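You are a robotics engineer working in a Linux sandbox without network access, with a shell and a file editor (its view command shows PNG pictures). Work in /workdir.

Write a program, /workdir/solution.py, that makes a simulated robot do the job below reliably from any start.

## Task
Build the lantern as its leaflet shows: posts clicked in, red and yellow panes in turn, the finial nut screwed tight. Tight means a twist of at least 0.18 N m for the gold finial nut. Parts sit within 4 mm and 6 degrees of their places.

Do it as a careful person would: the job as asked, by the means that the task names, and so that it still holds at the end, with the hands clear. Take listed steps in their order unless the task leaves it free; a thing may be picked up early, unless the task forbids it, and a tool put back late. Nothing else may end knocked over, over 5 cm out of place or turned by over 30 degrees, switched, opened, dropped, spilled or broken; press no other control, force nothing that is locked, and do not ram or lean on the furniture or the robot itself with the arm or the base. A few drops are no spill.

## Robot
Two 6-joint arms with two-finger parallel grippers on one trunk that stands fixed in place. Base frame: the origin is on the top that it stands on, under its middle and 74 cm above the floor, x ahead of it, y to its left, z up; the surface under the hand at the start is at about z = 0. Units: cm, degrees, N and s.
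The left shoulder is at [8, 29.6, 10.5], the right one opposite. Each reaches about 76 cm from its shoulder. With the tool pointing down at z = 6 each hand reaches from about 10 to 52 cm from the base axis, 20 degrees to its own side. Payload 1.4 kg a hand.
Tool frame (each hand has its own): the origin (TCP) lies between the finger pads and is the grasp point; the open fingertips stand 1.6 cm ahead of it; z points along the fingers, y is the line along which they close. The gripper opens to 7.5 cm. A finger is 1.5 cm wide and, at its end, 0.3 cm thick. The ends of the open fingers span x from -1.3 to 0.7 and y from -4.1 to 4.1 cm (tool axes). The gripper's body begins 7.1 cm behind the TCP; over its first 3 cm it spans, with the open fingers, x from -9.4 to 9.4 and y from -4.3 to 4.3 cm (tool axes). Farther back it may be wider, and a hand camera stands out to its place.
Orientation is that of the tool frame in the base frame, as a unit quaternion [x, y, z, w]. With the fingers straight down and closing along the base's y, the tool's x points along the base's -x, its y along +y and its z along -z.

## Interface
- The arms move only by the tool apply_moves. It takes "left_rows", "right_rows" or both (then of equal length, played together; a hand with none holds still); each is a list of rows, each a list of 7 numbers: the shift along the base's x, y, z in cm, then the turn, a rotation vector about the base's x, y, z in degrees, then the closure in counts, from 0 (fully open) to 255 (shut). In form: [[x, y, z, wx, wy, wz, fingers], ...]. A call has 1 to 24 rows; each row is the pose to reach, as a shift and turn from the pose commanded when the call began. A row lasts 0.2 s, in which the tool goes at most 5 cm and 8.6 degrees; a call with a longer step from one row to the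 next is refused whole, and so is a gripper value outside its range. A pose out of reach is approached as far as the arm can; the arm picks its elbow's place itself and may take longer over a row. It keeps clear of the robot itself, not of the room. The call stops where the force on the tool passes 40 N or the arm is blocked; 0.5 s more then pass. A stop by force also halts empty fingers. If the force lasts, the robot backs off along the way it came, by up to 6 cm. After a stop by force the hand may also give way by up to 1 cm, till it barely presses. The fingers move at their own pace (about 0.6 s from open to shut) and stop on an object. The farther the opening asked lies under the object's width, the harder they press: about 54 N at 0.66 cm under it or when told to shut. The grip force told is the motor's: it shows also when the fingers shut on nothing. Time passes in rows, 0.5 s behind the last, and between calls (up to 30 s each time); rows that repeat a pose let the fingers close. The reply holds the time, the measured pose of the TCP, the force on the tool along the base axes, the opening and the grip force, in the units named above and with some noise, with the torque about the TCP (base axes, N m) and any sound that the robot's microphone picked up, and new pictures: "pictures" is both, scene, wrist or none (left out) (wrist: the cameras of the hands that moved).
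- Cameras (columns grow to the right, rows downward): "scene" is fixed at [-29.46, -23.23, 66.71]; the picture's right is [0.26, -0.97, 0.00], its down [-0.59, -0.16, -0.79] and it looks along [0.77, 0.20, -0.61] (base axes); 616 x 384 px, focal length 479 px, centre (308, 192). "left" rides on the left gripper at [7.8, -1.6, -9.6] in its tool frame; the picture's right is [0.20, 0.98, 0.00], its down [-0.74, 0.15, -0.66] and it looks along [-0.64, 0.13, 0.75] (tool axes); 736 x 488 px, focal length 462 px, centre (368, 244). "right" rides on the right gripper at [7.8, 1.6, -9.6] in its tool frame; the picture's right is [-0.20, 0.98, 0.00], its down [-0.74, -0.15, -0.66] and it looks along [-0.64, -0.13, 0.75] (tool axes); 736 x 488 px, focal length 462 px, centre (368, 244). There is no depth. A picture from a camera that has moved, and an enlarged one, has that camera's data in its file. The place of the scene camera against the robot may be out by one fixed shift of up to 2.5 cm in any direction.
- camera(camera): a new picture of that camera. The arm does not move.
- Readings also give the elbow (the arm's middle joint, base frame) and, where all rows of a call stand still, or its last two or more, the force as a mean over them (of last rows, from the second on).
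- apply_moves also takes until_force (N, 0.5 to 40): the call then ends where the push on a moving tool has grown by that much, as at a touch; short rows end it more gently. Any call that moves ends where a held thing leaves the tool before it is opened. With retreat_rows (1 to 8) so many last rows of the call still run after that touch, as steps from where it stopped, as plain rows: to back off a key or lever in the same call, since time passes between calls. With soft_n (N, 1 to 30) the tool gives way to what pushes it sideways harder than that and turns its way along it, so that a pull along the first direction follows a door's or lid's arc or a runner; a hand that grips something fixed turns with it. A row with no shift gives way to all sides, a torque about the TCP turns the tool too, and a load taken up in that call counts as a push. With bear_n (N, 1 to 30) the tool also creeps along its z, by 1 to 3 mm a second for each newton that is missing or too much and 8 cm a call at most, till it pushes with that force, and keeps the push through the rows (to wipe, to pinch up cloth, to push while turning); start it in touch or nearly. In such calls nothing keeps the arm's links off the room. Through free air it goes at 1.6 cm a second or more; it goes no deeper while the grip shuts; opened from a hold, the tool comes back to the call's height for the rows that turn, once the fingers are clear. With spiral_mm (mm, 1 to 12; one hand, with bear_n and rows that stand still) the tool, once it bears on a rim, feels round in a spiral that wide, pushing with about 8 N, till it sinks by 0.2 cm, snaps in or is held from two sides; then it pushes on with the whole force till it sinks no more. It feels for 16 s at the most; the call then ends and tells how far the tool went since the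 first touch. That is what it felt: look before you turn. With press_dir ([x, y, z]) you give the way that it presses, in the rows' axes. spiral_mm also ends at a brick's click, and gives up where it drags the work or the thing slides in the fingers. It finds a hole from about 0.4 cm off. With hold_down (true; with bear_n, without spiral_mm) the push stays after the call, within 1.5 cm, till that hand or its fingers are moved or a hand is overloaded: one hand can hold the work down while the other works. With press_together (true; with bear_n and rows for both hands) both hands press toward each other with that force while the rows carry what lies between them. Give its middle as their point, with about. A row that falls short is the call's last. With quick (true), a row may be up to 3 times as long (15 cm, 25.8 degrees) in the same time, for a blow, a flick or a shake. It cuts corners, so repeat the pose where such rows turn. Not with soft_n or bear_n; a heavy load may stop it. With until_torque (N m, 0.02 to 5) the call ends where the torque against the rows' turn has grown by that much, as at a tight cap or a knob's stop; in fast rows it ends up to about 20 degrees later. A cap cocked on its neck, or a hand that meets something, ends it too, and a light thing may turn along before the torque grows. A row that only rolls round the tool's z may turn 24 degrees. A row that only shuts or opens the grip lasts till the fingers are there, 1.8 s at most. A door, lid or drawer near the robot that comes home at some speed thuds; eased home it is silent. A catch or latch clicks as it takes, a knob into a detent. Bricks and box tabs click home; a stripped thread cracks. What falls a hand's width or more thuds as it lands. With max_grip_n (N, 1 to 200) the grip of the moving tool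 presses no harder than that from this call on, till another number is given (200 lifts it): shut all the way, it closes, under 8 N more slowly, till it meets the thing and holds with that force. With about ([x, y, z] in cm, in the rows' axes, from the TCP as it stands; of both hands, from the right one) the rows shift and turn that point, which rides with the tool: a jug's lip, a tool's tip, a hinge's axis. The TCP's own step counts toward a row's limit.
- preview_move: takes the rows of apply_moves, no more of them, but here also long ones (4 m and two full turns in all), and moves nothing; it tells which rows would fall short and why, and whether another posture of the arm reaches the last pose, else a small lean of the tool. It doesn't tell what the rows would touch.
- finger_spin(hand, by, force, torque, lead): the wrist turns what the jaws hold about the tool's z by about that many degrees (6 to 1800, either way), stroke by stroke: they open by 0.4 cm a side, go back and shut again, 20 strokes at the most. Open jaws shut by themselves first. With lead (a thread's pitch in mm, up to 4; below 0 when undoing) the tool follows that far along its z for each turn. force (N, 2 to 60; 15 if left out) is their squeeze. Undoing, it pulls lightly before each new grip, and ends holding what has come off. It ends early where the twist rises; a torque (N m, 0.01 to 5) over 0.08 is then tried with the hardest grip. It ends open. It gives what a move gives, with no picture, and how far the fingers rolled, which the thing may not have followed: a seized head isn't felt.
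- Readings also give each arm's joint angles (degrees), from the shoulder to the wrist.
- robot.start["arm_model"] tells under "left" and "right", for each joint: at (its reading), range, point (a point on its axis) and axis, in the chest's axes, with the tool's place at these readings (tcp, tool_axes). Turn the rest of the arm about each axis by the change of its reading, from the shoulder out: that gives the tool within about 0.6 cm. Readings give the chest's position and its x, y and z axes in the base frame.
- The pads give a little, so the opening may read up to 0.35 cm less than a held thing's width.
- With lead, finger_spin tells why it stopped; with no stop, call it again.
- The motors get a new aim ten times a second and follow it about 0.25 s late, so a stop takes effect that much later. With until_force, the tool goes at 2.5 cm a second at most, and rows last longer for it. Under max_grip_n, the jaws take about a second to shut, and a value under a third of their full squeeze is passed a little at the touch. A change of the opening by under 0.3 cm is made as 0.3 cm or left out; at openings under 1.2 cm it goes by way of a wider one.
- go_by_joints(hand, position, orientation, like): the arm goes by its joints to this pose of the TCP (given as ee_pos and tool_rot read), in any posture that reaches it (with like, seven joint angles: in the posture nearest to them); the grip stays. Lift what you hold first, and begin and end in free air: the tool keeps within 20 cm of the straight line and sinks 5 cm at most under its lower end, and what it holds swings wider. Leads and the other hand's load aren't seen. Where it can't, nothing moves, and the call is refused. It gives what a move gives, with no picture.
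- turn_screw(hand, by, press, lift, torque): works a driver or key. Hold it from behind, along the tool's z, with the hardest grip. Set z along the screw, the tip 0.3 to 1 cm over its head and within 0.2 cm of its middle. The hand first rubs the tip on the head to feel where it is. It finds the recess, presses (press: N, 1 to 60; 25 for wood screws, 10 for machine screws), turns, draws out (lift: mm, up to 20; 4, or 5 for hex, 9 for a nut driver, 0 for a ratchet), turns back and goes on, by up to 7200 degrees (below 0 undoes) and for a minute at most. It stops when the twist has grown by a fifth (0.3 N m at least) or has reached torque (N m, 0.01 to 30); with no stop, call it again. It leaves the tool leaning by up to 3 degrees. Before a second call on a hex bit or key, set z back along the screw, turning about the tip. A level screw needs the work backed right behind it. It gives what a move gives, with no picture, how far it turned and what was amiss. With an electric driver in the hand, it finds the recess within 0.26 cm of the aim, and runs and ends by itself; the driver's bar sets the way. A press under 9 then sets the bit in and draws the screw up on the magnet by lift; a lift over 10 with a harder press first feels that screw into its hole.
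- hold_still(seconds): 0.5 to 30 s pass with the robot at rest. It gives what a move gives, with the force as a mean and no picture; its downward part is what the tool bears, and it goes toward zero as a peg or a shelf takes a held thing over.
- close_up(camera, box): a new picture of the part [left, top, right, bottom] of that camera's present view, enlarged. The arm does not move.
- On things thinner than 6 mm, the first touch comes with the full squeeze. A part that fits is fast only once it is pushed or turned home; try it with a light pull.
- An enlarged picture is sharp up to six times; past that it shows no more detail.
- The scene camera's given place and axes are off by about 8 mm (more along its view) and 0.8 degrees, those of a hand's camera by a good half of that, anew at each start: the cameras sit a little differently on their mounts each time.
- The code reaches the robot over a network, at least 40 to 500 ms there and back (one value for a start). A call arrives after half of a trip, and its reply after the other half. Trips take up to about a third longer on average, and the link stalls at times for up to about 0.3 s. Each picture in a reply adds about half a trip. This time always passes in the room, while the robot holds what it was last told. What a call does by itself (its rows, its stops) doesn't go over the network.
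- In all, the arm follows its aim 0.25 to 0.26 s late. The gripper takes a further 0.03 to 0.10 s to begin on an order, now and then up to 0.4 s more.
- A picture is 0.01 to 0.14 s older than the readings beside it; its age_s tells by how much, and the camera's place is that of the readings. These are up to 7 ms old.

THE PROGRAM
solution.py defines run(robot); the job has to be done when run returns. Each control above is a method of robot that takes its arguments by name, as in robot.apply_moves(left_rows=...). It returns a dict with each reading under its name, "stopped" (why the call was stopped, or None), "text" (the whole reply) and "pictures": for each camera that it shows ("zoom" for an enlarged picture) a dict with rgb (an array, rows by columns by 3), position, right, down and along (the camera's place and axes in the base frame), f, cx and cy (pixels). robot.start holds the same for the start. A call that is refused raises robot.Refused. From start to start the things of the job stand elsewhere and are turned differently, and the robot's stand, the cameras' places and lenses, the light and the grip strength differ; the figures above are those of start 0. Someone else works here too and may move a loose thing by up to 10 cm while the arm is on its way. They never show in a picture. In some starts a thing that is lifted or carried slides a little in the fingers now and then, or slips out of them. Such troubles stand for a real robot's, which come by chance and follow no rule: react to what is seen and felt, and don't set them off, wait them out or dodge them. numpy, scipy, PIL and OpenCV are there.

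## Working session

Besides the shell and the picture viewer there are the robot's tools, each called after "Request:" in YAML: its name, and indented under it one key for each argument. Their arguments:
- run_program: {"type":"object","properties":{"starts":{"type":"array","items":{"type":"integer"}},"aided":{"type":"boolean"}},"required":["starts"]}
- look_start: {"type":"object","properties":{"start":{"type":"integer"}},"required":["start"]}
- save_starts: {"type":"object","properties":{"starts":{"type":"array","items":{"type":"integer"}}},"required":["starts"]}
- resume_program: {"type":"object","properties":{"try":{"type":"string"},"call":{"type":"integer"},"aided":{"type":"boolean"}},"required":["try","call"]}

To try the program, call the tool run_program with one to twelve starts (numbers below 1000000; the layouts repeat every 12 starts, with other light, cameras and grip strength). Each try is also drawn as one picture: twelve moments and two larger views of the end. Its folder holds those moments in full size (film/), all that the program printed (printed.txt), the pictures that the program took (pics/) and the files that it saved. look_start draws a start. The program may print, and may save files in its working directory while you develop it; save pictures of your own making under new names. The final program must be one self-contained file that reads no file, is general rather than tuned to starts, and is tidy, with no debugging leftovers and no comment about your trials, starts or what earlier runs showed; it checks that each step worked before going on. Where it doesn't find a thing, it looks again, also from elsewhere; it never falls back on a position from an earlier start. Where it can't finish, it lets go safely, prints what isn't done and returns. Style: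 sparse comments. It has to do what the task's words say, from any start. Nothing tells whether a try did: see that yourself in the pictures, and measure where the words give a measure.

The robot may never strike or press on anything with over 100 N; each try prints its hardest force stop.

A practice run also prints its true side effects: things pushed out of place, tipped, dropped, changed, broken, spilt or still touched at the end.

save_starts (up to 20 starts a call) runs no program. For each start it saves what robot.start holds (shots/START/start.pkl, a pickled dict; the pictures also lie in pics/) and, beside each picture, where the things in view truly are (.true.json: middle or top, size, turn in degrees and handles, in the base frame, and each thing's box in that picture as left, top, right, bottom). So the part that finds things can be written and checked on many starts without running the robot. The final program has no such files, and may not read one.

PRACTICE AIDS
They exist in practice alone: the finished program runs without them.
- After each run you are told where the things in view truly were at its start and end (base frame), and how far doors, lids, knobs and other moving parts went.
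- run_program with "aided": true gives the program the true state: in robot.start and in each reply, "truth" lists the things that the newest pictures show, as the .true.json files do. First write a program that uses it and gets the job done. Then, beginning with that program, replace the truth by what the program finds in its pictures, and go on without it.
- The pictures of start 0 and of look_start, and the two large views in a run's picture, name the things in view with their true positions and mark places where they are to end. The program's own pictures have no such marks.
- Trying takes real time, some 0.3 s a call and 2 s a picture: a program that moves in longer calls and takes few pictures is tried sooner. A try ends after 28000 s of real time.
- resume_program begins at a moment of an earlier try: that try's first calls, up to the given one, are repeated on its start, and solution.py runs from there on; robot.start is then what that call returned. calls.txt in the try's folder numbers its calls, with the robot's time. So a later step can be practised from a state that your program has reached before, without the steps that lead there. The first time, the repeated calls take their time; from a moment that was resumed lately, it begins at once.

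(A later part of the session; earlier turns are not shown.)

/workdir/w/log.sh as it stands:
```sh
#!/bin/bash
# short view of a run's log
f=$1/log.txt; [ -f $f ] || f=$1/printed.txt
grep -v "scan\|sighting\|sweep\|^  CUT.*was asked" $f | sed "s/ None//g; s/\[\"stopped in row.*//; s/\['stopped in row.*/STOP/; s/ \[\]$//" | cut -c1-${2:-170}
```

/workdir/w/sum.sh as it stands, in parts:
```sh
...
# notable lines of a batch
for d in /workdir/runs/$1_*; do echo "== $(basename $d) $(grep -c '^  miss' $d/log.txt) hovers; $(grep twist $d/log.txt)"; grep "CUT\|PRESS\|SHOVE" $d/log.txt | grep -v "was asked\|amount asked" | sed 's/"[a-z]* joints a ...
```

Request:
run_program:
  starts: [306,320,321,322,323,324,325,326]

```text
start 306: the program ran to its end; ended at 1384 s after 730 calls; force stops 0; side effects: none; picture: runs/044_start306/film.png
truly, at the start (base frame, cm): lantern base middle [23.6, -12.6, 7.2], turned 23.0 degrees; red lantern pane middle [25.8, -32.8, 5.1], turned -89.0 degrees; yellow lantern pane middle [26.0, -41.4, 5.1], turned -89.0 degrees; red lantern pane middle [33.5, -41.2, 5.1], turned -89.0 degrees; yellow lantern pane middle [33.3, -32.6, 5.1], turned -89.0 degrees; red lantern pane middle [40.8, -32.4, 5.1], turned -89.0 degrees; yellow lantern pane middle [41.0, -41.0, 5.1], turned -89.0 degrees; ring light middle [51.6, -31.9, 2.2], turned -72.0 degrees; lantern roof middle [46.9, -13.1, 1.9], turned -94.0 degrees; lantern post middle [17.0, 21.3, 5.3], turned -99.0 degrees; lantern post middle [15.9, 14.4, 5.3], turned -99.0 degrees; lantern post middle [23.9, 20.3, 5.3], turned -99.0 degrees; lantern post middle [22.9, 13.3, 5.3], turned -99.0 degrees; lantern post middle [30.9, 19.2, 5.3], turned -99.0 degrees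; lantern post middle [29.8, 12.3, 5.3], turned -99.0 degrees; gold finial nut middle [54.1, 9.7, 1.3], turned -113.0 degrees
truly, at the end (base frame, cm): lantern base middle [23.2, -12.6, 7.2], turned 20.0 degrees; yellow lantern pane middle [21.0, -6.8, 5.7], turned 20.0 degrees; red lantern pane middle [17.2, -11.6, 5.7], turned 80.0 degrees; lantern roof middle [23.3, -12.6, 11.6], turned -100.0 degrees; lantern post middle [16.4, -15.1, 5.9], turned -169.0 degrees; lantern post middle [24.4, -5.5, 5.9], turned -111.0 degrees; lantern post middle [17.6, -8.0, 5.9], turned -160.0 degrees; gold finial nut middle [23.2, -12.6, 15.3], turned 122.0 degrees; fork carton middle [26.0, 29.4, 2.8], turned -90.0 degrees; short gold divider middle [26.0, 33.4, 1.8], turned 0.0 degrees; long gold divider middle [33.5, 36.9, 1.8], turned 0.0 degrees; divider holder middle [33.5, 32.7, 0.7], turned -90.0 degrees; pane holder middle [33.4, -36.9, 1.0], turned -89.0 degrees; short gold divider middle [41.0, 29.9, 1.8], turned 0.0 degrees; short gold divider middle [41.0, 33.4, 1.8], turned 0.0 degrees; post holder middle [23.4, 16.8, 1.0], turned -99.0 degrees
The lantern is built. [730]
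cpu 62 MB 261 [730]

start 320: the program ran to its end; ended at 1511 s after 852 calls; force stops 0; side effects: none; picture: runs/044_start320/film.png
truly, at the start (base frame, cm): lantern base middle [16.1, -10.5, 7.2], turned 90.0 degrees; red lantern pane middle [21.6, -29.4, 5.1], turned -82.0 degrees; yellow lantern pane middle [22.8, -37.9, 5.1], turned -82.0 degrees; red lantern pane middle [30.2, -36.9, 5.1], turned -82.0 degrees; yellow lantern pane middle [29.0, -28.4, 5.1], turned -82.0 degrees; red lantern pane middle [36.5, -27.3, 5.1], turned -82.0 degrees; yellow lantern pane middle [37.6, -35.9, 5.1], turned -82.0 degrees; ring light middle [9.9, 3.2, 2.2], turned -1.0 degrees; lantern roof middle [40.5, -5.7, 1.9], turned 174.0 degrees; lantern post middle [26.1, 22.0, 5.3], turned -78.0 degrees; lantern post middle [27.6, 15.1, 5.3], turned -78.0 degrees; lantern post middle [33.0, 23.4, 5.3], turned -78.0 degrees; lantern post middle [34.4, 16.6, 5.3], turned -78.0 degrees; lantern post middle [39.8, 24.9, 5.3], turned -78.0 degrees; lantern post middle [41.3, 18.1, 5.3], turned -78.0 degrees; gold finial nut middle [49.0, 12.4, 1.3], turned -16.0 degrees
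truly, at the end (base frame, cm): lantern base middle [16.1, -10.0, 7.2], turned 89.0 degrees; red lantern pane middle [19.2, -4.9, 5.7], turned -31.0 degrees; red lantern pane middle [19.1, -15.5, 5.7], turned 29.0 degrees; lantern roof middle [16.0, -10.1, 11.6], turned -152.0 degrees; lantern post middle [22.4, -6.5, 5.9], turned -116.0 degrees; gold finial nut middle [16.1, -10.0, 15.3], turned -99.0 degrees; fork carton middle [21.0, 34.4, 2.8], turned -90.0 degrees; pane holder middle [29.6, -32.6, 1.0], turned -82.0 degrees; short gold divider middle [21.0, 38.4, 1.8], turned 0.0 degrees; short gold divider middle [36.0, 34.9, 1.8], turned 0.0 degrees; divider holder middle [28.5, 37.7, 0.7], turned -90.0 degrees; post holder middle [33.7, 20.0, 1.0], turned -78.0 degrees
Setback: no clear way for the right arm [361]
Setback: the nut slipped out of the fingers [609]
The lantern is built. [852]
cpu 144 MB 242 [852]

start 321: the program ran to its end; ended at 1254 s after 732 calls; force stops 0; side effects: none; picture: runs/044_start321/film.png
truly, at the start (base frame, cm): lantern base middle [20.9, -9.4, 7.2], turned -140.0 degrees; red lantern pane middle [23.7, -27.6, 5.1], turned -95.0 degrees; yellow lantern pane middle [23.0, -36.2, 5.1], turned -95.0 degrees; red lantern pane middle [30.5, -36.8, 5.1], turned -95.0 degrees; yellow lantern pane middle [31.2, -28.2, 5.1], turned -95.0 degrees; red lantern pane middle [38.6, -28.8, 5.1], turned -95.0 degrees; yellow lantern pane middle [37.9, -37.4, 5.1], turned -95.0 degrees; ring light middle [14.3, 9.7, 2.2], turned -109.0 degrees; lantern roof middle [46.7, -11.1, 1.9], turned -95.0 degrees; lantern post middle [28.2, 25.3, 5.3], turned -104.0 degrees; lantern post middle [26.5, 18.5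, 5.3], turned -104.0 degrees; lantern post middle [35.0, 23.6, 5.3], turned -104.0 degrees; lantern post middle [33.3, 16.8, 5.3], turned -104.0 degrees; lantern post middle [41.8, 22.0, 5.3], turned -104.0 degrees; lantern post middle [40.1, 15.2, 5.3], turned -104.0 degrees; short gold divider middle [41.0, 34.9, 1.8], turned 0.0 degrees
truly, at the end (base frame, cm): lantern base middle [20.9, -9.1, 7.2], turned -139.0 degrees; red lantern pane middle [23.0, -3.0, 5.7], turned 161.0 degrees; lantern roof middle [20.9, -9.2, 11.6], turned -79.0 degrees; lantern post middle [26.3, -4.4, 5.9], turned -169.0 degrees; lantern post middle [19.5, -2.0, 5.9], turned -109.0 degrees; gold finial nut middle [20.8, -9.1, 15.3], turned -170.0 degrees; fork carton middle [26.0, 34.4, 2.8], turned -90.0 degrees; short gold divider middle [26.0, 38.4, 1.8], turned 0.0 degrees; pane holder middle [30.8, -32.5, 1.0], turned -95.0 degrees; post holder middle [34.2, 20.2, 1.0], turned -104.0 degrees; divider holder middle [33.5, 37.7, 0.7], turned -90.0 degrees; long gold divider middle [33.5, 41.9, 1.8], turned 0.0 degrees; short gold divider middle [41.0, 34.9, 1.8], turned 0.0 degrees; short gold divider middle [41.0, 38.4, 1.8], turned 0.0 degrees
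The lantern is built. [732]
cpu 70 MB 241 [732]

start 322: the program ran to its end; ended at 1290 s after 838 calls; force stops 0; side effects: none; picture: runs/044_start322/film.png
truly, at the start (base frame, cm): lantern base middle [22.9, -9.8, 7.2], turned 79.0 degrees; red lantern pane middle [36.2, -27.3, 5.1], turned -96.0 degrees; yellow lantern pane middle [35.3, -35.9, 5.1], turned -96.0 degrees; red lantern pane middle [42.8, -36.7, 5.1], turned -96.0 degrees; yellow lantern pane middle [43.7, -28.1, 5.1], turned -96.0 degrees; red lantern pane middle [51.1, -28.9, 5.1], turned -96.0 degrees; yellow lantern pane middle [50.2, -37.4, 5.1], turned -96.0 degrees; ring light middle [57.2, 16.0, 2.2], turned 59.0 degrees; lantern roof middle [51.4, -9.0, 1.9], turned -85.0 degrees; lantern post middle [20.6, 17.6, 5.3], turned -115.0 degrees; lantern post middle [29.9, 21.0, 5.3], turned -115.0 degrees; lantern post middle [36.3, 18.1, 5.3], turned -115.0 degrees; gold finial nut middle [36.0, -7.7, 1.3], turned 101.0 degrees; pane holder middle [43.2, -32.4, 1.0], turned -96.0 degrees; short gold divider middle [46.0, 34.9, 1.8], turned 0.0 degrees; fork carton middle [31.0, 34.4, 2.8], turned -90.0 degrees
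truly, at the end (base frame, cm): lantern base middle [23.1, -9.6, 7.2], turned 77.0 degrees; red lantern pane middle [17.0, -8.2, 5.7], turned -103.0 degrees; red lantern pane middle [27.3, -5.0, 5.7], turned -43.0 degrees; yellow lantern pane middle [21.3, -3.6, 5.7], turned -162.0 degrees; lantern roof middle [23.1, -9.7, 11.6], turned -43.0 degrees; lantern post middle [24.7, -2.6, 5.9], turned -145.0 degrees; lantern post middle [16.2, -11.7, 5.9], turned -153.0 degrees; lantern post middle [30.0, -7.5, 5.9], turned -134.0 degrees; lantern post middle [17.8, -4.7, 5.9], turned 168.0 degrees; gold finial nut middle [23.1, -9.6, 15.3], turned -171.0 degrees; fork carton middle [31.0, 34.4, 2.8], turned -90.0 degrees; short gold divider middle [31.0, 38.4, 1.8], turned 0.0 degrees; post holder middle [28.5, 17.8, 1.0], turned -115.0 degrees; divider holder middle [38.5, 37.7, 0.7], turned -90.0 degrees; long gold divider middle [38.5, 41.9, 1.8], turned 0.0 degrees; pane holder middle [43.2, -32.4, 1.0], turned -96.0 degrees
The lantern is built. [838]
cpu 109 MB 250 [838]

start 323: the program ran to its end; ended at 1181 s after 862 calls; force stops 0; side effects: none; picture: runs/044_start323/film.png
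truly, at the start (base frame, cm): lantern base middle [36.0, -7.0, 7.2], turned -14.0 degrees; red lantern pane middle [52.5, -5.3, 5.1], turned -3.0 degrees; yellow lantern pane middle [61.1, -5.8, 5.1], turned -3.0 degrees; red lantern pane middle [61.5, 1.7, 5.1], turned -3.0 degrees; yellow lantern pane middle [52.9, 2.2, 5.1], turned -3.0 degrees; red lantern pane middle [53.4, 9.7, 5.1], turned -3.0 degrees; yellow lantern pane middle [61.9, 9.2, 5.1], turned -3.0 degrees; ring light middle [3.1, 14.7, 2.2], turned 36.0 degrees; lantern roof middle [34.2, 16.7, 1.9], turned -1.0 degrees; lantern post middle [13.0, 0.5, 5.3], turned 4.0 degrees; lantern post middle [20.0, 0.9, 5.3], turned 4.0 degrees; lantern post middle [12.5, 7.5, 5.3], turned 4.0 degrees; lantern post middle [19.5, 7.9, 5.3], turned 4.0 degrees; lantern post middle [12.0, 14.5, 5.3], turned 4.0 degrees; lantern post middle [19.0, 14.9, 5.3], turned 4.0 degrees; gold finial nut middle [16.2, -10.0, 1.3], turned 152.0 degrees
truly, at the end (base frame, cm): lantern base middle [35.7, -7.0, 7.2], turned -15.0 degrees; red lantern pane middle [29.7, -8.6, 5.7], turned -75.0 degrees; yellow lantern pane middle [34.2, -13.0, 5.7], turned -15.0 degrees; lantern roof middle [35.7, -7.0, 11.6], turned -19.0 degrees; lantern post middle [30.6, -12.1, 5.9], turned -64.0 degrees; lantern post middle [28.8, -5.2, 5.9], turned 26.0 degrees; lantern post middle [37.6, -14.0, 5.9], turned -47.0 degrees; gold finial nut middle [35.7, -7.0, 15.3], turned 111.0 degrees; lantern leaflet middle [36.0, 37.1, 13.3], turned 0.0 degrees; post holder middle [16.0, 7.7, 1.0], turned 4.0 degrees
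The lantern is built. [862]
cpu 78 MB 264 [862]

start 324: the program ran to its end; ended at 3711 s after 1671 calls; force stops 18, the hardest at 56 N; side effects: none; picture: runs/044_start324/film.png
truly, at the start (base frame, cm): lantern base middle [36.1, -14.3, 7.2], turned 63.0 degrees; red lantern pane middle [54.3, -3.2, 5.1], turned 3.0 degrees; yellow lantern pane middle [62.9, -2.8, 5.1], turned 3.0 degrees; red lantern pane middle [62.5, 4.7, 5.1], turned 3.0 degrees; yellow lantern pane middle [53.9, 4.2, 5.1], turned 3.0 degrees; red lantern pane middle [53.6, 11.7, 5.1], turned 3.0 degrees; yellow lantern pane middle [62.2, 12.2, 5.1], turned 3.0 degrees; ring light middle [19.6, 14.4, 2.2], turned -33.0 degrees; lantern roof middle [35.4, 17.9, 1.9], turned 0.0 degrees; lantern post middle [10.4, -12.5, 5.3], turned 1.0 degrees; lantern post middle [17.4, -12.4, 5.3], turned 1.0 degrees; lantern post middle [10.3, -5.5, 5.3], turned 1.0 degrees; lantern post middle [17.3, -5.4, 5.3], turned 1.0 degrees; lantern post middle [10.2, 1.5, 5.3], turned 1.0 degrees; lantern post middle [17.2, 1.6, 5.3], turned 1.0 degrees; gold finial nut middle [33.0, 5.2, 1.3], turned -111.0 degrees
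truly, at the end (base frame, cm): lantern base middle [36.1, -14.3, 7.2], turned 63.0 degrees; red lantern pane middle [36.5, -20.3, 5.7], turned 3.0 degrees; yellow lantern pane middle [62.9, -2.8, 5.1], turned 3.0 degrees; red lantern pane middle [20.7, 14.6, 0.2], turned 160.0 degrees; yellow lantern pane middle [53.9, 4.3, 5.1], turned 3.0 degrees; red lantern pane middle [30.5, -11.3, 5.7], turned -118.0 degrees; yellow lantern pane middle [62.3, 11.8, 5.0], turned 3.0 degrees; ring light middle [36.2, -14.3, 4.8], turned 161.0 degrees; lantern roof middle [35.4, 17.9, 1.9], turned 0.0 degrees; lantern post middle [29.0, -14.6, 5.9], turned 3.0 degrees; lantern post middle [39.5, -7.9, 5.9], turned -28.0 degrees; lantern post middle [32.8, -20.7, 5.9], turned -27.0 degrees; lantern post middle [32.3, -8.2, 5.9], turned -8.0 degrees; lantern post middle [40.0, -20.3, 5.9], turned -68.0 degrees; lantern post middle [43.3, -13.9, 5.9], turned -47.0 degrees; gold finial nut middle [33.0, 5.2, 1.3], turned -111.0 degrees
Setback: the red slipped out of the fingers [361]
Setback: the fingers did not get the red [961]
Setback: the fingers did not get the red [1082]
Setback: the fingers did not get the red [1201]
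Setback: the fingers did not get the red [1408]
Setback: the left arm was stopped on its way [1450]
Setback: the fingers did not get the red [1565]
Giving up: too many setbacks [1671]
Not done: red, yellow, yellow, yellow, roof, nut [1671]
cpu 509 MB 530 [1671]

start 325: the program ran to its end; ended at 1380 s after 824 calls; force stops 0; side effects: none; picture: runs/044_start325/film.png
truly, at the start (base frame, cm): lantern base middle [19.8, -12.8, 7.2], turned 66.0 degrees; red lantern pane middle [28.9, -31.3, 5.1], turned -103.0 degrees; yellow lantern pane middle [26.9, -39.6, 5.1], turned -103.0 degrees; red lantern pane middle [34.2, -41.4, 5.1], turned -103.0 degrees; yellow lantern pane middle [36.2, -33.0, 5.1], turned -103.0 degrees; red lantern pane middle [43.5, -34.7, 5.1], turned -103.0 degrees; yellow lantern pane middle [41.5, -43.1, 5.1], turned -103.0 degrees; ring light middle [44.8, 6.5, 2.2], turned -24.0 degrees; lantern roof middle [47.3, -14.6, 1.9], turned -97.0 degrees; lantern post middle [19.2, 13.1, 5.3], turned -82.0 degrees; lantern post middle [25.1, 21.0, 5.3], turned -82.0 degrees; lantern post middle [32.1, 21.9, 5.3], turned -82.0 degrees; lantern post middle [33.0, 15.0, 5.3], turned -82.0 degrees; gold finial nut middle [14.4, 3.2, 1.3], turned 147.0 degrees; short gold divider middle [41.0, 29.9, 1.8], turned 0.0 degrees; short gold divider middle [41.0, 33.4, 1.8], turned 0.0 degrees
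truly, at the end (base frame, cm): lantern base middle [20.1, -12.4, 7.2], turned 64.0 degrees; red lantern pane middle [14.3, -9.6, 5.7], turned -116.0 degrees; yellow lantern pane middle [19.6, -6.0, 5.7], turned -176.0 degrees; lantern roof middle [20.1, -12.5, 11.6], turned -56.0 degrees; lantern post middle [23.3, -6.0, 5.9], turned -87.0 degrees; lantern post middle [12.9, -12.9, 5.9], turned 170.0 degrees; lantern post middle [16.1, -6.4, 5.9], turned -161.0 degrees; gold finial nut middle [20.1, -12.4, 15.3], turned -136.0 degrees; fork carton middle [26.0, 29.4, 2.8], turned -90.0 degrees; short gold divider middle [26.0, 33.4, 1.8], turned 0.0 degrees; long gold divider middle [33.5, 36.9, 1.8], turned 0.0 degrees; divider holder middle [33.5, 32.7, 0.7], turned -90.0 degrees; pane holder middle [35.2, -37.2, 1.0], turned -103.0 degrees; short gold divider middle [41.0, 29.9, 1.8], turned 0.0 degrees; short gold divider middle [41.0, 33.4, 1.8], turned 0.0 degrees; post holder middle [25.6, 17.5, 1.0], turned -82.0 degrees
The lantern is built. [824]
cpu 86 MB 247 [824]

start 326: the program ran to its end; ended at 2078 s after 1077 calls; force stops 0; side effects: none; picture: runs/044_start326/film.png
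truly, at the start (base frame, cm): lantern base middle [20.2, -7.9, 7.2], turned -54.0 degrees; red lantern pane middle [25.9, -26.9, 5.1], turned -97.0 degrees; yellow lantern pane middle [24.8, -35.5, 5.1], turned -97.0 degrees; red lantern pane middle [32.3, -36.4, 5.1], turned -97.0 degrees; yellow lantern pane middle [33.3, -27.8, 5.1], turned -97.0 degrees; red lantern pane middle [40.8, -28.7, 5.1], turned -97.0 degrees; yellow lantern pane middle [39.7, -37.3, 5.1], turned -97.0 degrees; lantern roof middle [42.7, -7.0, 1.9], turned -86.0 degrees; lantern post middle [29.5, 26.8, 5.3], turned -100.0 degrees; lantern post middle [28.3, 19.9, 5.3], turned -100.0 degrees; lantern post middle [36.4, 25.6, 5.3], turned -100.0 degrees; lantern post middle [35.2, 18.7, 5.3], turned -100.0 degrees; lantern post middle [43.3, 24.4, 5.3], turned -100.0 degrees; lantern post middle [42.1, 17.5, 5.3], turned -100.0 degrees; gold finial nut middle [4.4, 12.1, 1.3], turned -74.0 degrees; short gold divider middle [36.0, 34.9, 1.8], turned 0.0 degrees
truly, at the end (base frame, cm): lantern base middle [20.0, -7.0, 7.2], turned -58.0 degrees; red lantern pane middle [14.2, -4.0, 5.7], turned -118.0 degrees; yellow lantern pane middle [19.7, -0.8, 5.7], turned -178.0 degrees; lantern roof middle [19.8, -7.1, 11.6], turned -58.0 degrees; lantern post middle [16.1, -0.9, 5.9], turned 141.0 degrees; lantern post middle [23.3, -0.7, 5.9], turned -137.0 degrees; gold finial nut middle [20.0, -7.0, 15.3], turned -70.0 degrees; fork carton middle [21.0, 34.4, 2.8], turned -90.0 degrees; pane holder middle [32.8, -32.1, 1.0], turned -97.0 degrees; short gold divider middle [21.0, 38.4, 1.8], turned 0.0 degrees; short gold divider middle [36.0, 34.9, 1.8], turned 0.0 degrees; divider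 holder middle [28.5, 37.7, 0.7], turned -90.0 degrees; long gold divider middle [28.5, 41.9, 1.8], turned 0.0 degrees; short gold divider middle [36.0, 38.4, 1.8], turned 0.0 degrees; post holder middle [35.8, 22.1, 1.0], turned -100.0 degrees
Setback: the red does not go in [591]
Setback: the nut lies otherwise than planned [789]
Setback: the nut is not between the fingers [940]
The lantern is built. [1077]
cpu 177 MB 251 [1077]
```

```bash
cd /workdir; w/log.sh runs/044_start324 400 | sed -n '/Setback: the red slipped/,$p' | grep -v "review\|seat red\|heap\|print\|found\|^  \[.*touch" | sed 's/"[a-z]* joints allow[^"]*", //; s/ cam .* F / F /' | cut -c1-200 | head -70
```

```text
Setback: the red slipped out of the fingers
FOUND red [62.3 12.9  4.3] tilt 90 head -1
CHECKPOINT 398 t=598
SHOVE red left [61.75 14.24  7.45] [-12.06  -7.91   0.  ]
  [409] shoved [-11.8  -8.1  -0.1] left lag [ 0.6 -0.7 -1.2] F [ 4.5 -3.  -0.2] tq [-0.03 -0.03 -0.09] w 0.0
NOTFOUND red [50.4  4.8  4.3] tilt 90 head -1
  seat yellow [54.99 -3.4   0.42] 0.019812002459308517
  seat yellow [54.37 11.58  0.45] 0.028544149971892932
  seat yellow [63.27  4.44  0.43] 0.0
  seat yellow [62.96 11.94  0.45] 0.44508405264314616
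  seat yellow [ 31.48 -17.74   1.07] 0.0
  seat yellow [36.51 -8.14  1.04] 0.1043253716284599
  seat yellow [ 42.32 -17.29   1.06] 0.03902076447401088
NOTFOUND yellow [62.9 12.   4.9] tilt 0 head -107
FOUND red [60.7 12.5  4.2] tilt 90 head 33
  seat yellow [54.99 -3.4   0.42] 0.0
  seat yellow [54.37 11.58  0.45] 0.0871580741378222
  seat yellow [63.27  4.44  0.43] 0.0
  seat yellow [62.96 11.94  0.45] 0.8184851303367342
SEATED yellow [62.9 12.   4.9] tilt 0 head -107
CHECKPOINT 483 t=811
SHOVE red left [63.73 13.39  7.25] [-14.43   0.89   0.  ]
  [493] shoved [-14.5   0.7  -0.1] left lag [-1.8 -0.3 -3.3] F [ 3.8 -1.6 -0.6] tq [ 0.03  0.04 -0.05] w 0.0
FOUND red [59.2 15.3  1.3] tilt 101 head 35
CHECKPOINT 525 t=917
SHOVE red left [59.53 11.82  3.57] [-11.7    4.49   0.  ]
  [539] shoved [-11.3   4.2  -0.2] left lag [-2.9  0.2 -3.8] F [ 4.7 -2.4  0.2] tq [0.01 0.05 0.02] w 0.0
NOTFOUND post rack [14.1 -5.5 -0. ] tilt 0 head 3
NOTFOUND red [47.9 19.5  1.3] tilt 101 head 35
NOTFOUND post rack [14.1 -5.5 -0. ] tilt 0 head 3
NOTFOUND red [47.9 19.5  1.3] tilt 101 head 35
NOTFOUND post rack [14.1 -5.5 -0. ] tilt 0 head 3
FOUND red [58.9 17.   0.9] tilt 90 head 13
NOTFOUND post rack [14.1 -5.5 -0. ] tilt 0 head 3
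NOTFOUND post rack [14.1 -5.5 -0. ] tilt 0 head 3
CHECKPOINT 674 t=1286
SHOVE red left [52.58 14.99  2.05] [4.77 0.99 0.  ]
  [685] shoved [ 5.1  0.9 -0. ] left lag [ 1.5 -1.6  1.1] F [-6.3  3.  -0.6] tq [ 0.01 -0.06  0.09] w 0.0
NOTFOUND post rack [14.1 -5.5 -0. ] tilt 0 head 3
FOUND red [59.4 17.3  0.2] tilt 90 head 10
NOTFOUND post rack [14.1 -5.5 -0. ] tilt 0 head 3
NOTFOUND post rack [14.1 -5.5 -0. ] tilt 0 head 3
NOTFOUND post rack [14.1 -5.5 -0. ] tilt 0 head 3
NOTFOUND post rack [14.1 -5.5 -0. ] tilt 0 head 3
CHECKPOINT 792 t=1574
SHOVE red left [54.48 18.94  1.51] [-9.23  2.91  0.  ]
  [804] shoved [-9.2  2.7  0.2] left lag [ 2.2 -0.8  1.3] F [ 3.8 -0.9  0.3] tq [0.01 0.03 0.05] w 0.0
NOTFOUND post rack [14.1 -5.5 -0. ] tilt 0 head 3
  seat nut [ 36.74 -14.38  13.9 ] 0.01884788582465576
FOUND nut [34.2  7.2  1.5] tilt 101 head -111
FOUND red [50.2 20.   0.2] tilt 90 head 9
NOTFOUND post rack [14.1 -5.5 -0. ] tilt 0 head 3
NOTFOUND post rack [14.1 -5.5 -0. ] tilt 0 head 3
NOTFOUND post rack [14.1 -5.5 -0. ] tilt 0 head 3
NOTFOUND post rack [14.1 -5.5 -0. ] tilt 0 head 3
CHECKPOINT 923 t=1899
RED DETOUR [16.  8.  0.] -15.1 left lean 20.0 20.0
  [926] glance red: 1.00:49 all 1.00:49 palm(3.1,0.6) red(1.3,0.4)
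  [928] fix red: 0.99:142 all 0.99:142 palm(2.9,1.1) red(1.1,0.2)
  [931] fix red: 0.98:133 all 0.98:133 palm(0.7,0.0) red(0.4,0.0)
  [940] closed left lag [-1.6  1.8  3. ] F [-3.8  0.7  5.4] tq [0.01 0.03 0.01] w 5.0
  [944] lower -0.1 at [-0.03  0.16  0.12] left lag [0.5 3.  3.8] F [-0.6  2.5 15.8] tq [-0.28  0.28 -0.01] w 5.0
CHECKPOINT 946 t=1946
RED DETOUR [55.1 -3.3  0.4] -13.1 left lean 25.0 65.0
  [950] fix red: 1.00:78 all 1.00:78 palm(3.6,0.3) red(2.7,0.4)
  [953] fix red: 0.99:104 all 0.99:104 palm(3.0,0.1) red(1.9,0.5)
  CUT left 954 q [-50.  32.  92.  79.  -9. -21.] tcp [20.34  6.31  3.89] F [5.1 1.1 6.7] ['stopped in row 2 (left hand): the force on the tool passed its limit at 49 N (the readings are from after the
  CUT left 955 q [-50.  31.  93.  78.  -9. -21.] tcp [20.04  6.44  3.86] F [1.8 2.6 8.1] ['stopped in row 3 (left hand): the force on the tool passed its limit at 47 N (the readings are from after the
  CUT left 956 q [-50.  31.  93.  78. -10. -21.] tcp [19.91  6.48  3.88] F [4.5 0.2 8.1] ['stopped in row 2 (left hand): the force on the tool passed its limit at 45 N (the readings are from after the
  [959] closed left lag [ -5.9 -16.1   1.8] F [ 6.2 -9.6 14. ] tq [-0.18 -0.08  0.07] w 0.0
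```

```bash
cd /workdir; grep "review post rack\|scan post rack" runs/044_start324/log.txt | cut -c1-110 | head -24; w/log.sh runs/044_start324 400 | sed -n '/CHECKPOINT 946/,$p' | grep -v "review\|seat \|heap\|print\|post rack\|^  \[.*touch\|glance" | sed 's/"[a-z]* joints allow[^"]*", //; s/ cam .* F / F /' | cut -c1-150 | tail -n +9 | head -60
```

```text
  scan post rack [14.5 -5.5  0. ] [0.91]
  review post rack 0.96 [0.3 0.3] [1.]
  review post rack 0.93 [0.3 0.1] [1.]
  review post rack 0.96 [0.2 0.3] [1.]
  review post rack 0.61 [0.2 0. ] [0.6]
  scan post rack [28.5 32.   0. ] [0.06 0.05]
  scan post rack [28.5 -8.   0. ] [0.14 0.14]
  scan post rack [24. 32.  0.] [0.09 0.07]
  scan post rack [36. 33.  0.] [0.52 0.52]
  scan post rack [24.5 -7.   0. ] [0.02 0.01]
  scan post rack [ 27.5 -12.5   0. ] [0.18 0.18]
  scan post rack [28. -8.  0.] [0.14 0.14]
  scan post rack [48.5 -7.5  0. ] [0.01 0.  ]
  scan post rack [ 25.5 -10.    0. ] [0.16 0.16]
  scan post rack [ 22.5 -10.5   0. ] [0.08 0.08]
  scan post rack [ 28.  -10.5   0. ] [0.05 0.05]
  scan post rack [ 22. -10.   0.] [0.13 0.12]
  scan post rack [45.  -6.5  0. ] [0.07 0.06]
  scan post rack [51. 30.  0.] [0.18 0.17]
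  scan post rack [28.  -7.5  0. ] [0.11 0.11]
  scan post rack [28. -9.  0.] [0.22 0.22]
  scan post rack [ 28.5 -12.5   0. ] [0.33 0.33]
  scan post rack [ 25.5 -11.    0. ] [0.05 0.04]
  scan post rack [22.  -9.5  0. ] [0.11 0.11]
  CUT left 961 q [-51.  33.  85.  88.  -8. -22.] tcp [20.19  6.09  6.78] F [-3.2  2.2 -0.8] ['left hand out of reach, approached as far as the arm can
Setback: the fingers did not get the red
CHECKPOINT 1068 t=2256
RED DETOUR [55.1 -3.3  0.4] -1.2 left lean 25.0 65.0
  [1072] fix red: 1.00:79 all 1.00:79 palm(2.4,0.3) red(1.3,0.8)
  [1075] fix red: 1.00:104 all 1.00:104 palm(2.6,0.1) red(1.7,0.4)
  CUT left 1076 q [-49.  30.  96.  76. -10. -23.] tcp [20.05  7.22  3.34] F [18.4 -0.7 27.6] ['stopped in row 2 (left hand): the force on the tool pas
  CUT left 1077 q [-49.  30.  95.  77. -10. -23.] tcp [20.23  7.09  3.84] F [ 6.1 -0.9 10.1] ['stopped in row 2 (left hand): the force on the tool pas
  CUT left 1078 q [-49.  29.  96.  77. -10. -23.] tcp [20.05  7.2   3.85] F [1.2 1.5 5.7] ['stopped in row 2 (left hand): the force on the tool passed
  [1080] closed left lag [-1.2 -3.7 -2.7] F [-0.6  0.5  0.8] tq [-0.05 -0.02  0.07] w 0.0
  CUT left 1082 q [-49.  31.  87.  87.  -8. -22.] tcp [20.7   7.15  7.1 ] F [-3.5  3.8 -0.6] ['left hand out of reach, approached as far as the arm ca
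Setback: the fingers did not get the red
CHECKPOINT 1186 t=2543
RED DETOUR [55.  -3.3  0.4] -1.7 left lean 25.0 65.0
  [1190] fix red: 1.00:81 all 1.00:81 palm(2.6,0.3) red(0.7,0.6)
  [1193] fix red: 1.00:105 all 1.00:105 palm(2.5,0.1) red(1.9,0.3)
  CUT left 1194 q [-48.  29.  96.  76. -10. -24.] tcp [20.23  7.5   3.61] F [1.7 3.3 7.7] ['stopped in row 2 (left hand): the force on the tool passed
  CUT left 1195 q [-48.  29.  97.  76. -10. -24.] tcp [20.1   7.56  3.63] F [2.1 3.4 7.9] ['stopped in row 2 (left hand): the force on the tool passed
  CUT left 1196 q [-48.  29.  97.  75. -10. -24.] tcp [20.04  7.57  3.6 ] F [ 6.3  0.7 11.9] ['stopped in row 2 (left hand): the force on the tool pas
  [1199] closed left lag [-1.5 -1.5 -3.7] F [-0.6 -2.2  0.4] tq [-0.07 -0.02  0.03] w 0.0
Setback: the fingers did not get the red
CHECKPOINT 1304 t=2824
SHOVE red left [10.73 10.9   1.75] [ 6.83 -1.65  0.  ]
  [1315] shoved [ 6.7 -1.6  0.1] left lag [-2.1  0.8  1.2] F [-2.4  1.8  0.3] tq [-0.01  0.05  0.  ] w 0.0
FOUND red [21.3  7.   0.2] tilt 90 head -27
CHECKPOINT 1360 t=2971
RED DETOUR [12. -2.  0.] -11.6 left lean 0.0 0.0
  [1364] fix red: 1.00:96 all 1.00:96 palm(1.3,0.2) red(1.3,0.5)
  [1367] fix red: 1.00:126 all 1.00:126 palm(0.2,0.1) red(0.2,0.0)
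  [1376] closed left lag [-1.   3.1  4.4] F [-0.9  2.6  8.7] tq [-0.08 -0.16  0.05] w 5.04
  CUT left 1379 q [ -70.   10.  113.   57.    1. -108.] tcp [13.18 -0.94  3.89] F [-0.8  0.5  0.9] ['stopped in row 2 (left hand): the force on the to
  CUT left 1380 q [ -70.   10.  114.   56.   -0. -107.] tcp [13.13 -0.86  3.84] F [ 0.8 -1.4  4.8] ['stopped in row 9 (left hand): the force on the to
  [1380] lower -0.1 at [-0.12  0.18  2.22] left lag [0. 0. 0.] F [ 0.8 -1.4  4.8] tq [0.17 0.05 0.  ] w 5.04 STOP
CHECKPOINT 1382 t=3027
RED DETOUR [55.  -3.3  0.4] 0.1 left lean 30.0 60.0
  [1385] fix red: 0.98:82 all 0.98:82 palm(5.3,0.2) red(1.4,0.4)
  [1388] fix red: 0.97:104 all 0.97:104 palm(4.6,0.1) red(4.1,0.7)
  CUT left 1389 q [-49.  11. 124.  47. -30. -88.] tcp [15.42  1.16  3.1 ] F [1.9 6.3 9.1] ['stopped in row 2 (left hand): the force on the tool passed
  CUT left 1390 q [-50.  10. 126.  45. -30. -89.] tcp [15.23  0.96  3.07] F [2.  6.5 9.2] ['stopped in row 2 (left hand): the force on the tool passed
  CUT left 1392 q [-50.  10. 126.  45. -29. -90.] tcp [15.1   0.92  3.04] F [ 5.4  5.2 12.2] ['stopped in row 1 (left hand): the force on the tool pas
  CUT left 1396 q [-51.   9. 126.  45. -29. -90.] tcp [14.96  0.89  3.02] F [ 6.1  7.6 12.8] ['stopped in row 1 (left hand): the force on the tool pas
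  CUT left 1401 q [-51.  10. 125.  45. -29. -90.] tcp [14.96  0.88  3.  ] F [ 5.1  8.  13.8] ['stopped in row 1 (left hand): the force on the tool pas
  CUT left 1406 q [-51.  10. 125.  46. -29. -89.] tcp [14.72  1.06  3.08] F [ 3.8  9.9 12.3] ['stopped in row 1 (left hand): the force on the tool pas
  [1406] closed left lag [0. 0. 0.] F [ 3.8  9.9 12.3] tq [-0.3  -0.46  0.39] w 7.46 STOP
Setback: the fingers did not get the red
FOUND red [10.9 -2.2  0.2] tilt 90 head -141
CHECKPOINT 1430 t=3127
RED DETOUR [22. 26.  0.] -10.9 left lean 5.0 5.0
  [1435] fix red: 0.97:107 all 0.97:107 palm(11.4,0.5) red(3.2,0.6)
  [1437] fix red: 0.98:124 all 0.98:124 palm(1.4,0.1) red(0.4,0.1)
  [1447] closed left lag [-14.8  10.    7.3] F [-1.1  2.8 23.6] tq [0.08 0.08 0.03] w 5.11
  CUT left 1450 q [ -1. -25. 129.  67.   7. -88.] tcp [25.87 27.08  9.93] F [-2.8  0.2 -1.5] ['stopped in row 3 (left hand): the force on the tool pas
Setback: the left arm was stopped on its way
FOUND nut [34.3  7.1  1.5] tilt 101 head -111
CHECKPOINT 1522 t=3344
  [1525] lower -0.1 at [-0.01 -0.02 -0.11] left lag [-1.8 -0.4  0.4] F [-1.   1.3  0.4] tq [0.   0.05 0.05] w 5.08
CHECKPOINT 1527 t=3353
RED DETOUR [20. 14.  0.] -11.3 left lean 5.0 5.0
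  [1530] fix red: 1.00:83 all 1.00:83 palm(3.1,0.3) red(3.1,1.5)
  [1533] fix red: 1.00:116 all 1.00:116 palm(0.2,0.1) red(0.2,0.2)
```

View /workdir/runs/044_start324/film.png

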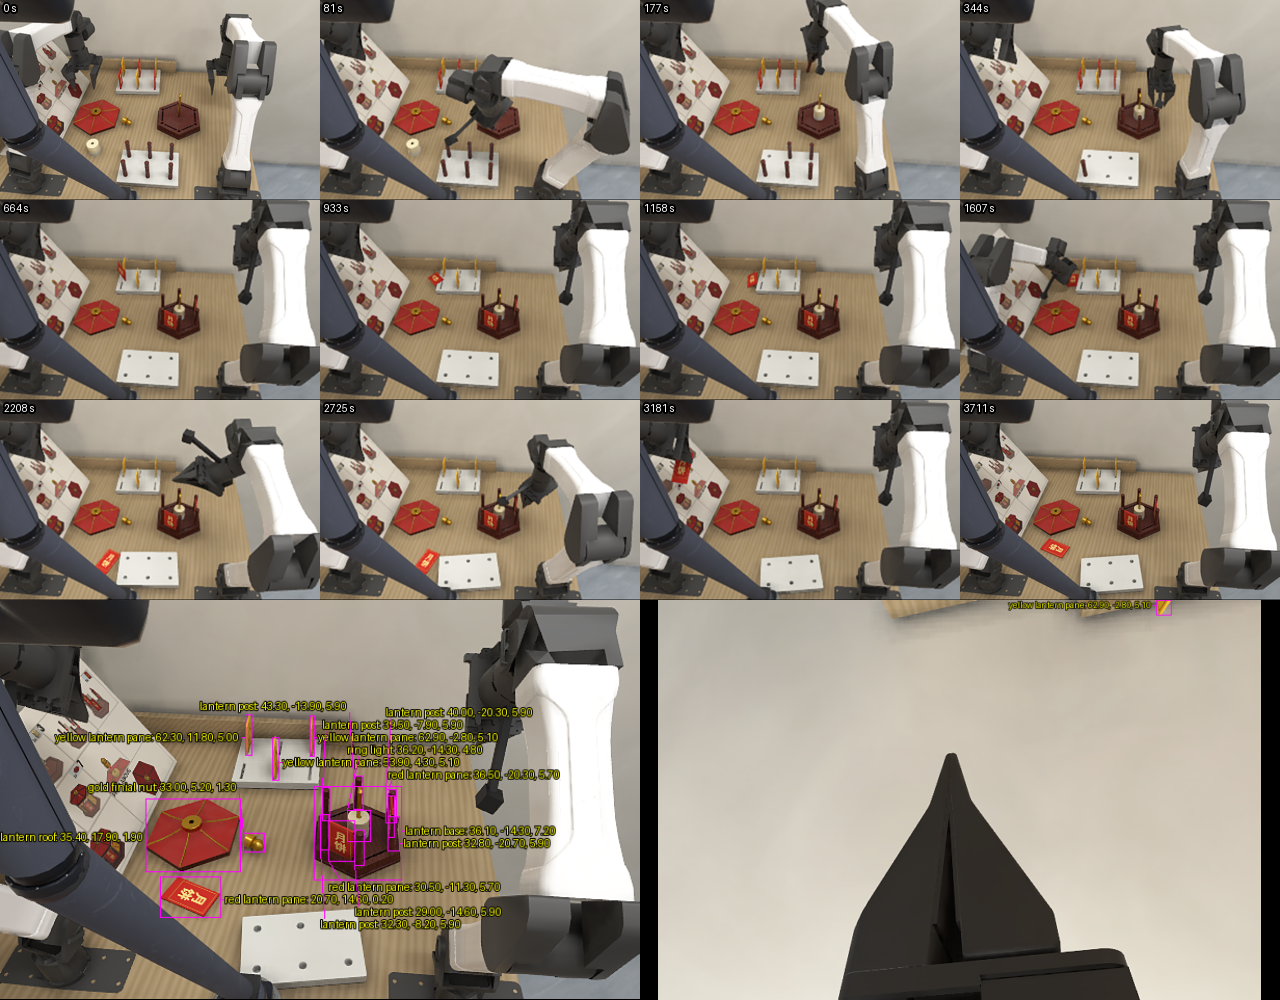

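```bash
cd /workdir; cat src/e_find.py
```

```text
# --------------------------------------------------------------- searching

TABLE_TONE = np.array([3.03, 0.16, 0.2])
CELL = 0.5
GROUND = np.stack(np.meshgrid(np.arange(-8, 74, CELL), np.arange(-58, 46, CELL), [0.], indexing="ij"), -1)[:, :, 0]
HEAP = np.stack(np.meshgrid(*[np.arange(-17, 17, CELL)] * 2, np.arange(-0.25, 13, CELL), indexing="ij"), -1)
KIN = {"wood": ("wood", "post", "hole"), "white": ("white", "grey", "cream"),
       **dict.fromkeys(("red", "gold", "pane"), ("red", "yellow", "gold"))}
LYING = {"nut": pose((-1.75, 0, 1.36), ry(99)), "ring": pose((-2.2, 0, 2.08), ry(90)), "post": pose((-4.5, 0, 0.675), ry(90)),
         **dict.fromkeys(("red", "yellow"), pose((-4.55, 0, 0.2), ry(90) @ rz(90)))}


def ramp(v, a, b):
    return np.clip((v - a) / (b - a), 0, 1)


class Shot(View):
    """A picture kept for searching, with the arms masked out and its pixels sorted by colour."""

    def __init__(self, picture, arm):
        self.arm, self.q = arm, arm.q
        super().__init__(picture, Node(None, arm.camera.world()))
        for other in arm.room.arms:
            P, r = other.balls(other.q[None])
            uv, C = self.project(P[0])
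            for at, depth, radius in zip(uv, C[:, 2], r + (0.25 if other is arm else 1.5)):
                if depth > radius + 1 and np.abs(at).max() < 5000:
                    cv2.circle(self.open, tuple(at.astype(int).tolist()), int(self.f * radius / depth), 0, -1)
        table, some = TABLE_TONE, tone(self.rgb[::4, ::4][self.open[::4, ::4] > 0])
        for wide in (2, 1.5, 1):
            near = (np.abs(some - table) < wide * np.array([0.15, 0.05, 0.05])).all(1)
            table = np.median(some[near], 0) if near.sum() > 400 else table
        b, r, y = np.moveaxis(tone(self.rgb) - table.astype(np.float32), -1, 0)
        gold = ramp(y, 0.17, 0.33) * ramp(r - y, 0.5, 0.25)
        red = ramp(r, 0.42, 0.62) * (1 - gold)
        wood = ramp(r, 0.06, 0.15) * ramp(r, 0.75, 0.55) * ramp(b, -0.12, -0.25) * ramp(y, 0.25, 0.1)
        white = ramp(b - 1.5 * y - r, 0.14, 0.3) * ramp(b, -0.2, -0.05)
        self.colour = {name: np.round(255 * share).astype(np.uint8)
                       for name, share in dict(gold=gold, red=red, pane=gold + red, wood=wood, white=white).items()}

    def colours(self, name, X):
        """How much the points have this colour, and whether they are in the picture."""
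        uv, C = self.project(X)
        shown = self.shows(uv, C)
        return sample(self.colour[name], uv) / 255 * shown, shown


def spots(xs, ys, zs):
    return np.array([(x, y, z) for x in xs for y in ys for z in np.atleast_1d(zs)], float)


def border(x, y, z):
    return np.r_[spots(np.linspace(-x, x, 5), (-y, y), z), spots((-x, x), np.linspace(-y, y, 5), z)]


def hexagon(r, z):
    corners = lathe([(z, r)], 6)
    return np.concatenate([corners + s * (np.roll(corners, 1, 0) - corners) for s in (0, 1 / 3, 2 / 3)])


def roof_stencil(z):
    return [("red", np.r_[lathe([(z + 1.5, 7.8)], 6) @ rz(6).T, lathe([(z + 1.5, 7.8)], 6) @ rz(-6).T,
                          lathe([(z + 1.5, 6.5), (z + 1.5, 4)], 6) @ rz(30).T], True),
            ("gold", lathe([(z + 3.6, 1.2)], 6), True), ("red", hexagon(10.6, z + 1.5), False)]


def lying_pane(colour):
    return Pattern([(colour, spots((-3.8, -1.5, 1.5, 3.8), (-1.9, 1.9), 0.4), True), (colour, border(5.5, 3.5, 0.4), False)],
                   range(0, 180, 8), [T @ LYING["red"] for T in TWOFOLD])


# A stencil lists points that have, or have not, a colour. It is tried at each heading; a match stands for one of the poses.
Pattern = namedtuple("Pattern", "stencil headings poses")
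AS_IS, TWOFOLD, SIXFOLD, TWELVEFOLD = (list(pose(R=rz(np.arange(n) * 360 / n))) for n in (1, 2, 6, 12))
PATTERNS = {
    "base": Pattern([("wood", np.r_[hexagon(8, DECK), hexagon(4.5, DECK)], True), ("wood", hexagon(11.3, 1.3), False)],
                    range(0, 60, 6), SIXFOLD),
    "roofed": Pattern(roof_stencil(ROOF_SEAT), range(0, 60, 6), SIXFOLD),
    "roof": Pattern(roof_stencil(0), range(0, 60, 6), AS_IS),
    "post rack": Pattern([("white", border(5.2, 8.7, 2), True), ("white", border(7.3, 10.8, 2), False),
                          ("wood", spots((-3.5, 3.5), (-7, 0, 7), (4, 7)), True)], range(0, 180, 5), TWOFOLD),
    "pane rack": Pattern([("white", border(7.3, 8.8, 2), True), ("white", border(9.3, 10.8, 2), False),
                          ("pane", spots((-6, -2.6, 2.6, 6), (-7.5, 0, 7.5), (4, 8)), True)], range(0, 180, 5), TWOFOLD),
    "ring": Pattern([("white", lathe([(4.4, 1.25)], 8), True), ("white", lathe([(4.4, 3.2), (0, 3.6)], 12), False)],
                    [0], [*AS_IS, pose((0, 0, 4.4), ry(180)), *TWELVEFOLD @ LYING["ring"]]),
    "nut": Pattern([("gold", lathe([(1.5, 0.6)], 6), True), ("pane", lathe([(1.5, 3), (1.5, 4)], 12), False),
                    ("white", lathe([(0, 3)], 12), False)], [0], [*AS_IS, *TWELVEFOLD @ LYING["nut"]]),
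    "post": Pattern([("wood", spots(np.linspace(-3.8, 3.8, 7), [0], 0.7), True), ("wood", border(5.6, 1.8, 0.7), False)],
                    range(0, 180, 6), [T @ LYING["post"] for T in TWOFOLD]),
    "red": lying_pane("red"), "yellow": lying_pane("gold")}


def agreement(pattern, mean):
    """How well a stencil matches, given a function that tells the mean share of a colour at some of its points."""
    return np.prod([0.03 + mean(colour, P) if wanted else (1 - mean(colour, P)) ** 2 for colour, P, wanted in pattern.stencil], 0)


def scan(shots, pattern, allowed, n=5):
    """The poses of the best few matches of a stencil on the table."""
    layers, best, yaw = {}, np.zeros(GROUND.shape[:2]), np.zeros(GROUND.shape[:2])
    for colour, z in {(colour, z) for colour, P, _ in pattern.stencil for z in P[:, 2]}:
        value, shown = np.sum([shot.colours(colour, GROUND + (0, 0, z)) for shot in shots], 0)
        layers[colour, z] = np.pad(cv2.GaussianBlur((value / (shown + 0.2)).astype(np.float32), (0, 0), 0.7), 40)
    w, h = best.shape
    for a in pattern.headings:
        def mean(colour, P):
            cells = np.round(P @ rz(a).T / CELL).astype(int) + 40
            return sum(layers[colour, z][i:i + w, j:j + h] for (i, j, _), z in zip(cells, P[:, 2])) / len(P)

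        score = agreement(pattern, mean)
        yaw[score > best] = a
        best = np.maximum(best, score)
    best, found = best * allowed, []
    least = 0.25 * best.max()
    while len(found) < n and best.max() > least:
        at = np.unravel_index(np.argmax(best), best.shape)
        found.append(pose(GROUND[at], rz(yaw[at])))
        best[norm(GROUND - GROUND[at], axis=2) < 3] = 0
    return found


def unexplained(shots, colour, X, things):
    """How much the points in space have this colour, in the shots where no known thing hides them or has it too."""
    total, kin = np.zeros((2, *X.shape[:-1])), [MATERIAL[name] for name in KIN[colour]]
    for shot in shots:
        sight = (X - shot.camera.place).reshape(-1, 3)
        far, material, _ = cast(shot.camera.place, unit(sight), things)
        total += np.array(shot.colours(colour, X)) * ((far > norm(sight, axis=1)) & ~np.isin(material, kin)).reshape(X.shape[:-1])
    return total[0] / (total[1] + 0.5) * (X[..., 2] > 0)


def scan_heap(shots, pattern, near, things, random, n=5):
    """Like scan, for a part that lies on something or leans against it near a place."""
    X = HEAP + near * (1, 1, 0)
    volumes = {colour: unexplained(shots, colour, X, things) for colour, _, _ in pattern.stencil}

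    def rate(T):
        def mean(colour, P):
            return map_coordinates(volumes[colour], np.moveaxis((apply(T, P) - X[0, 0, 0]) / CELL, -1, 0), order=1).mean(-1)

        return agreement(pattern, mean)

    def moved(T, cm, tries):
        twist = random.normal(0, cm / 4 * (len(pattern.headings) > 1), (len(T) * tries, 3))
        return T[:, None] @ pose(random.normal(0, cm, (len(T), tries, 3)), expm(twist).reshape(-1, tries, 3, 3))

    colour, P, _ = pattern.stencil[0]
    weight = volumes[colour].ravel() ** 4 + 1e-9
    seeds = X.reshape(-1, 3)[random.choice(len(weight), 20000, p=weight / weight.sum())]
    R = expm(random.normal(0, 3 * (len(pattern.headings) > 1), seeds.shape))
    T = pose(seeds - R @ P.mean(0), R)
    T = T[np.argsort(-rate(T))[:150]]
    for cm in np.geomspace(0.8, 0.15, 14):
        T = np.concatenate([T[:, None], moved(T, cm, 25)], 1)
        T = T[np.arange(len(T)), rate(T).argmax(1)]
    T, found = T[np.argsort(-rate(T))], []
    while len(found) < n and len(T):
        found.append(T[0])
        T = T[cdist(apply(T, P).reshape(-1, 3), apply(T[0], P)).min(1).reshape(len(T), -1).max(1) > 1.3]
    return found


def resting(node, cm, degrees):
    """The expected pose of a thing that can shift and turn on the table."""
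    A = np.kron(np.eye(2), node.T[:3, :3])
    return node.T.copy(), A.T @ spread([cm, cm, 0.03], [0.1, 0.1, degrees]) @ A
```

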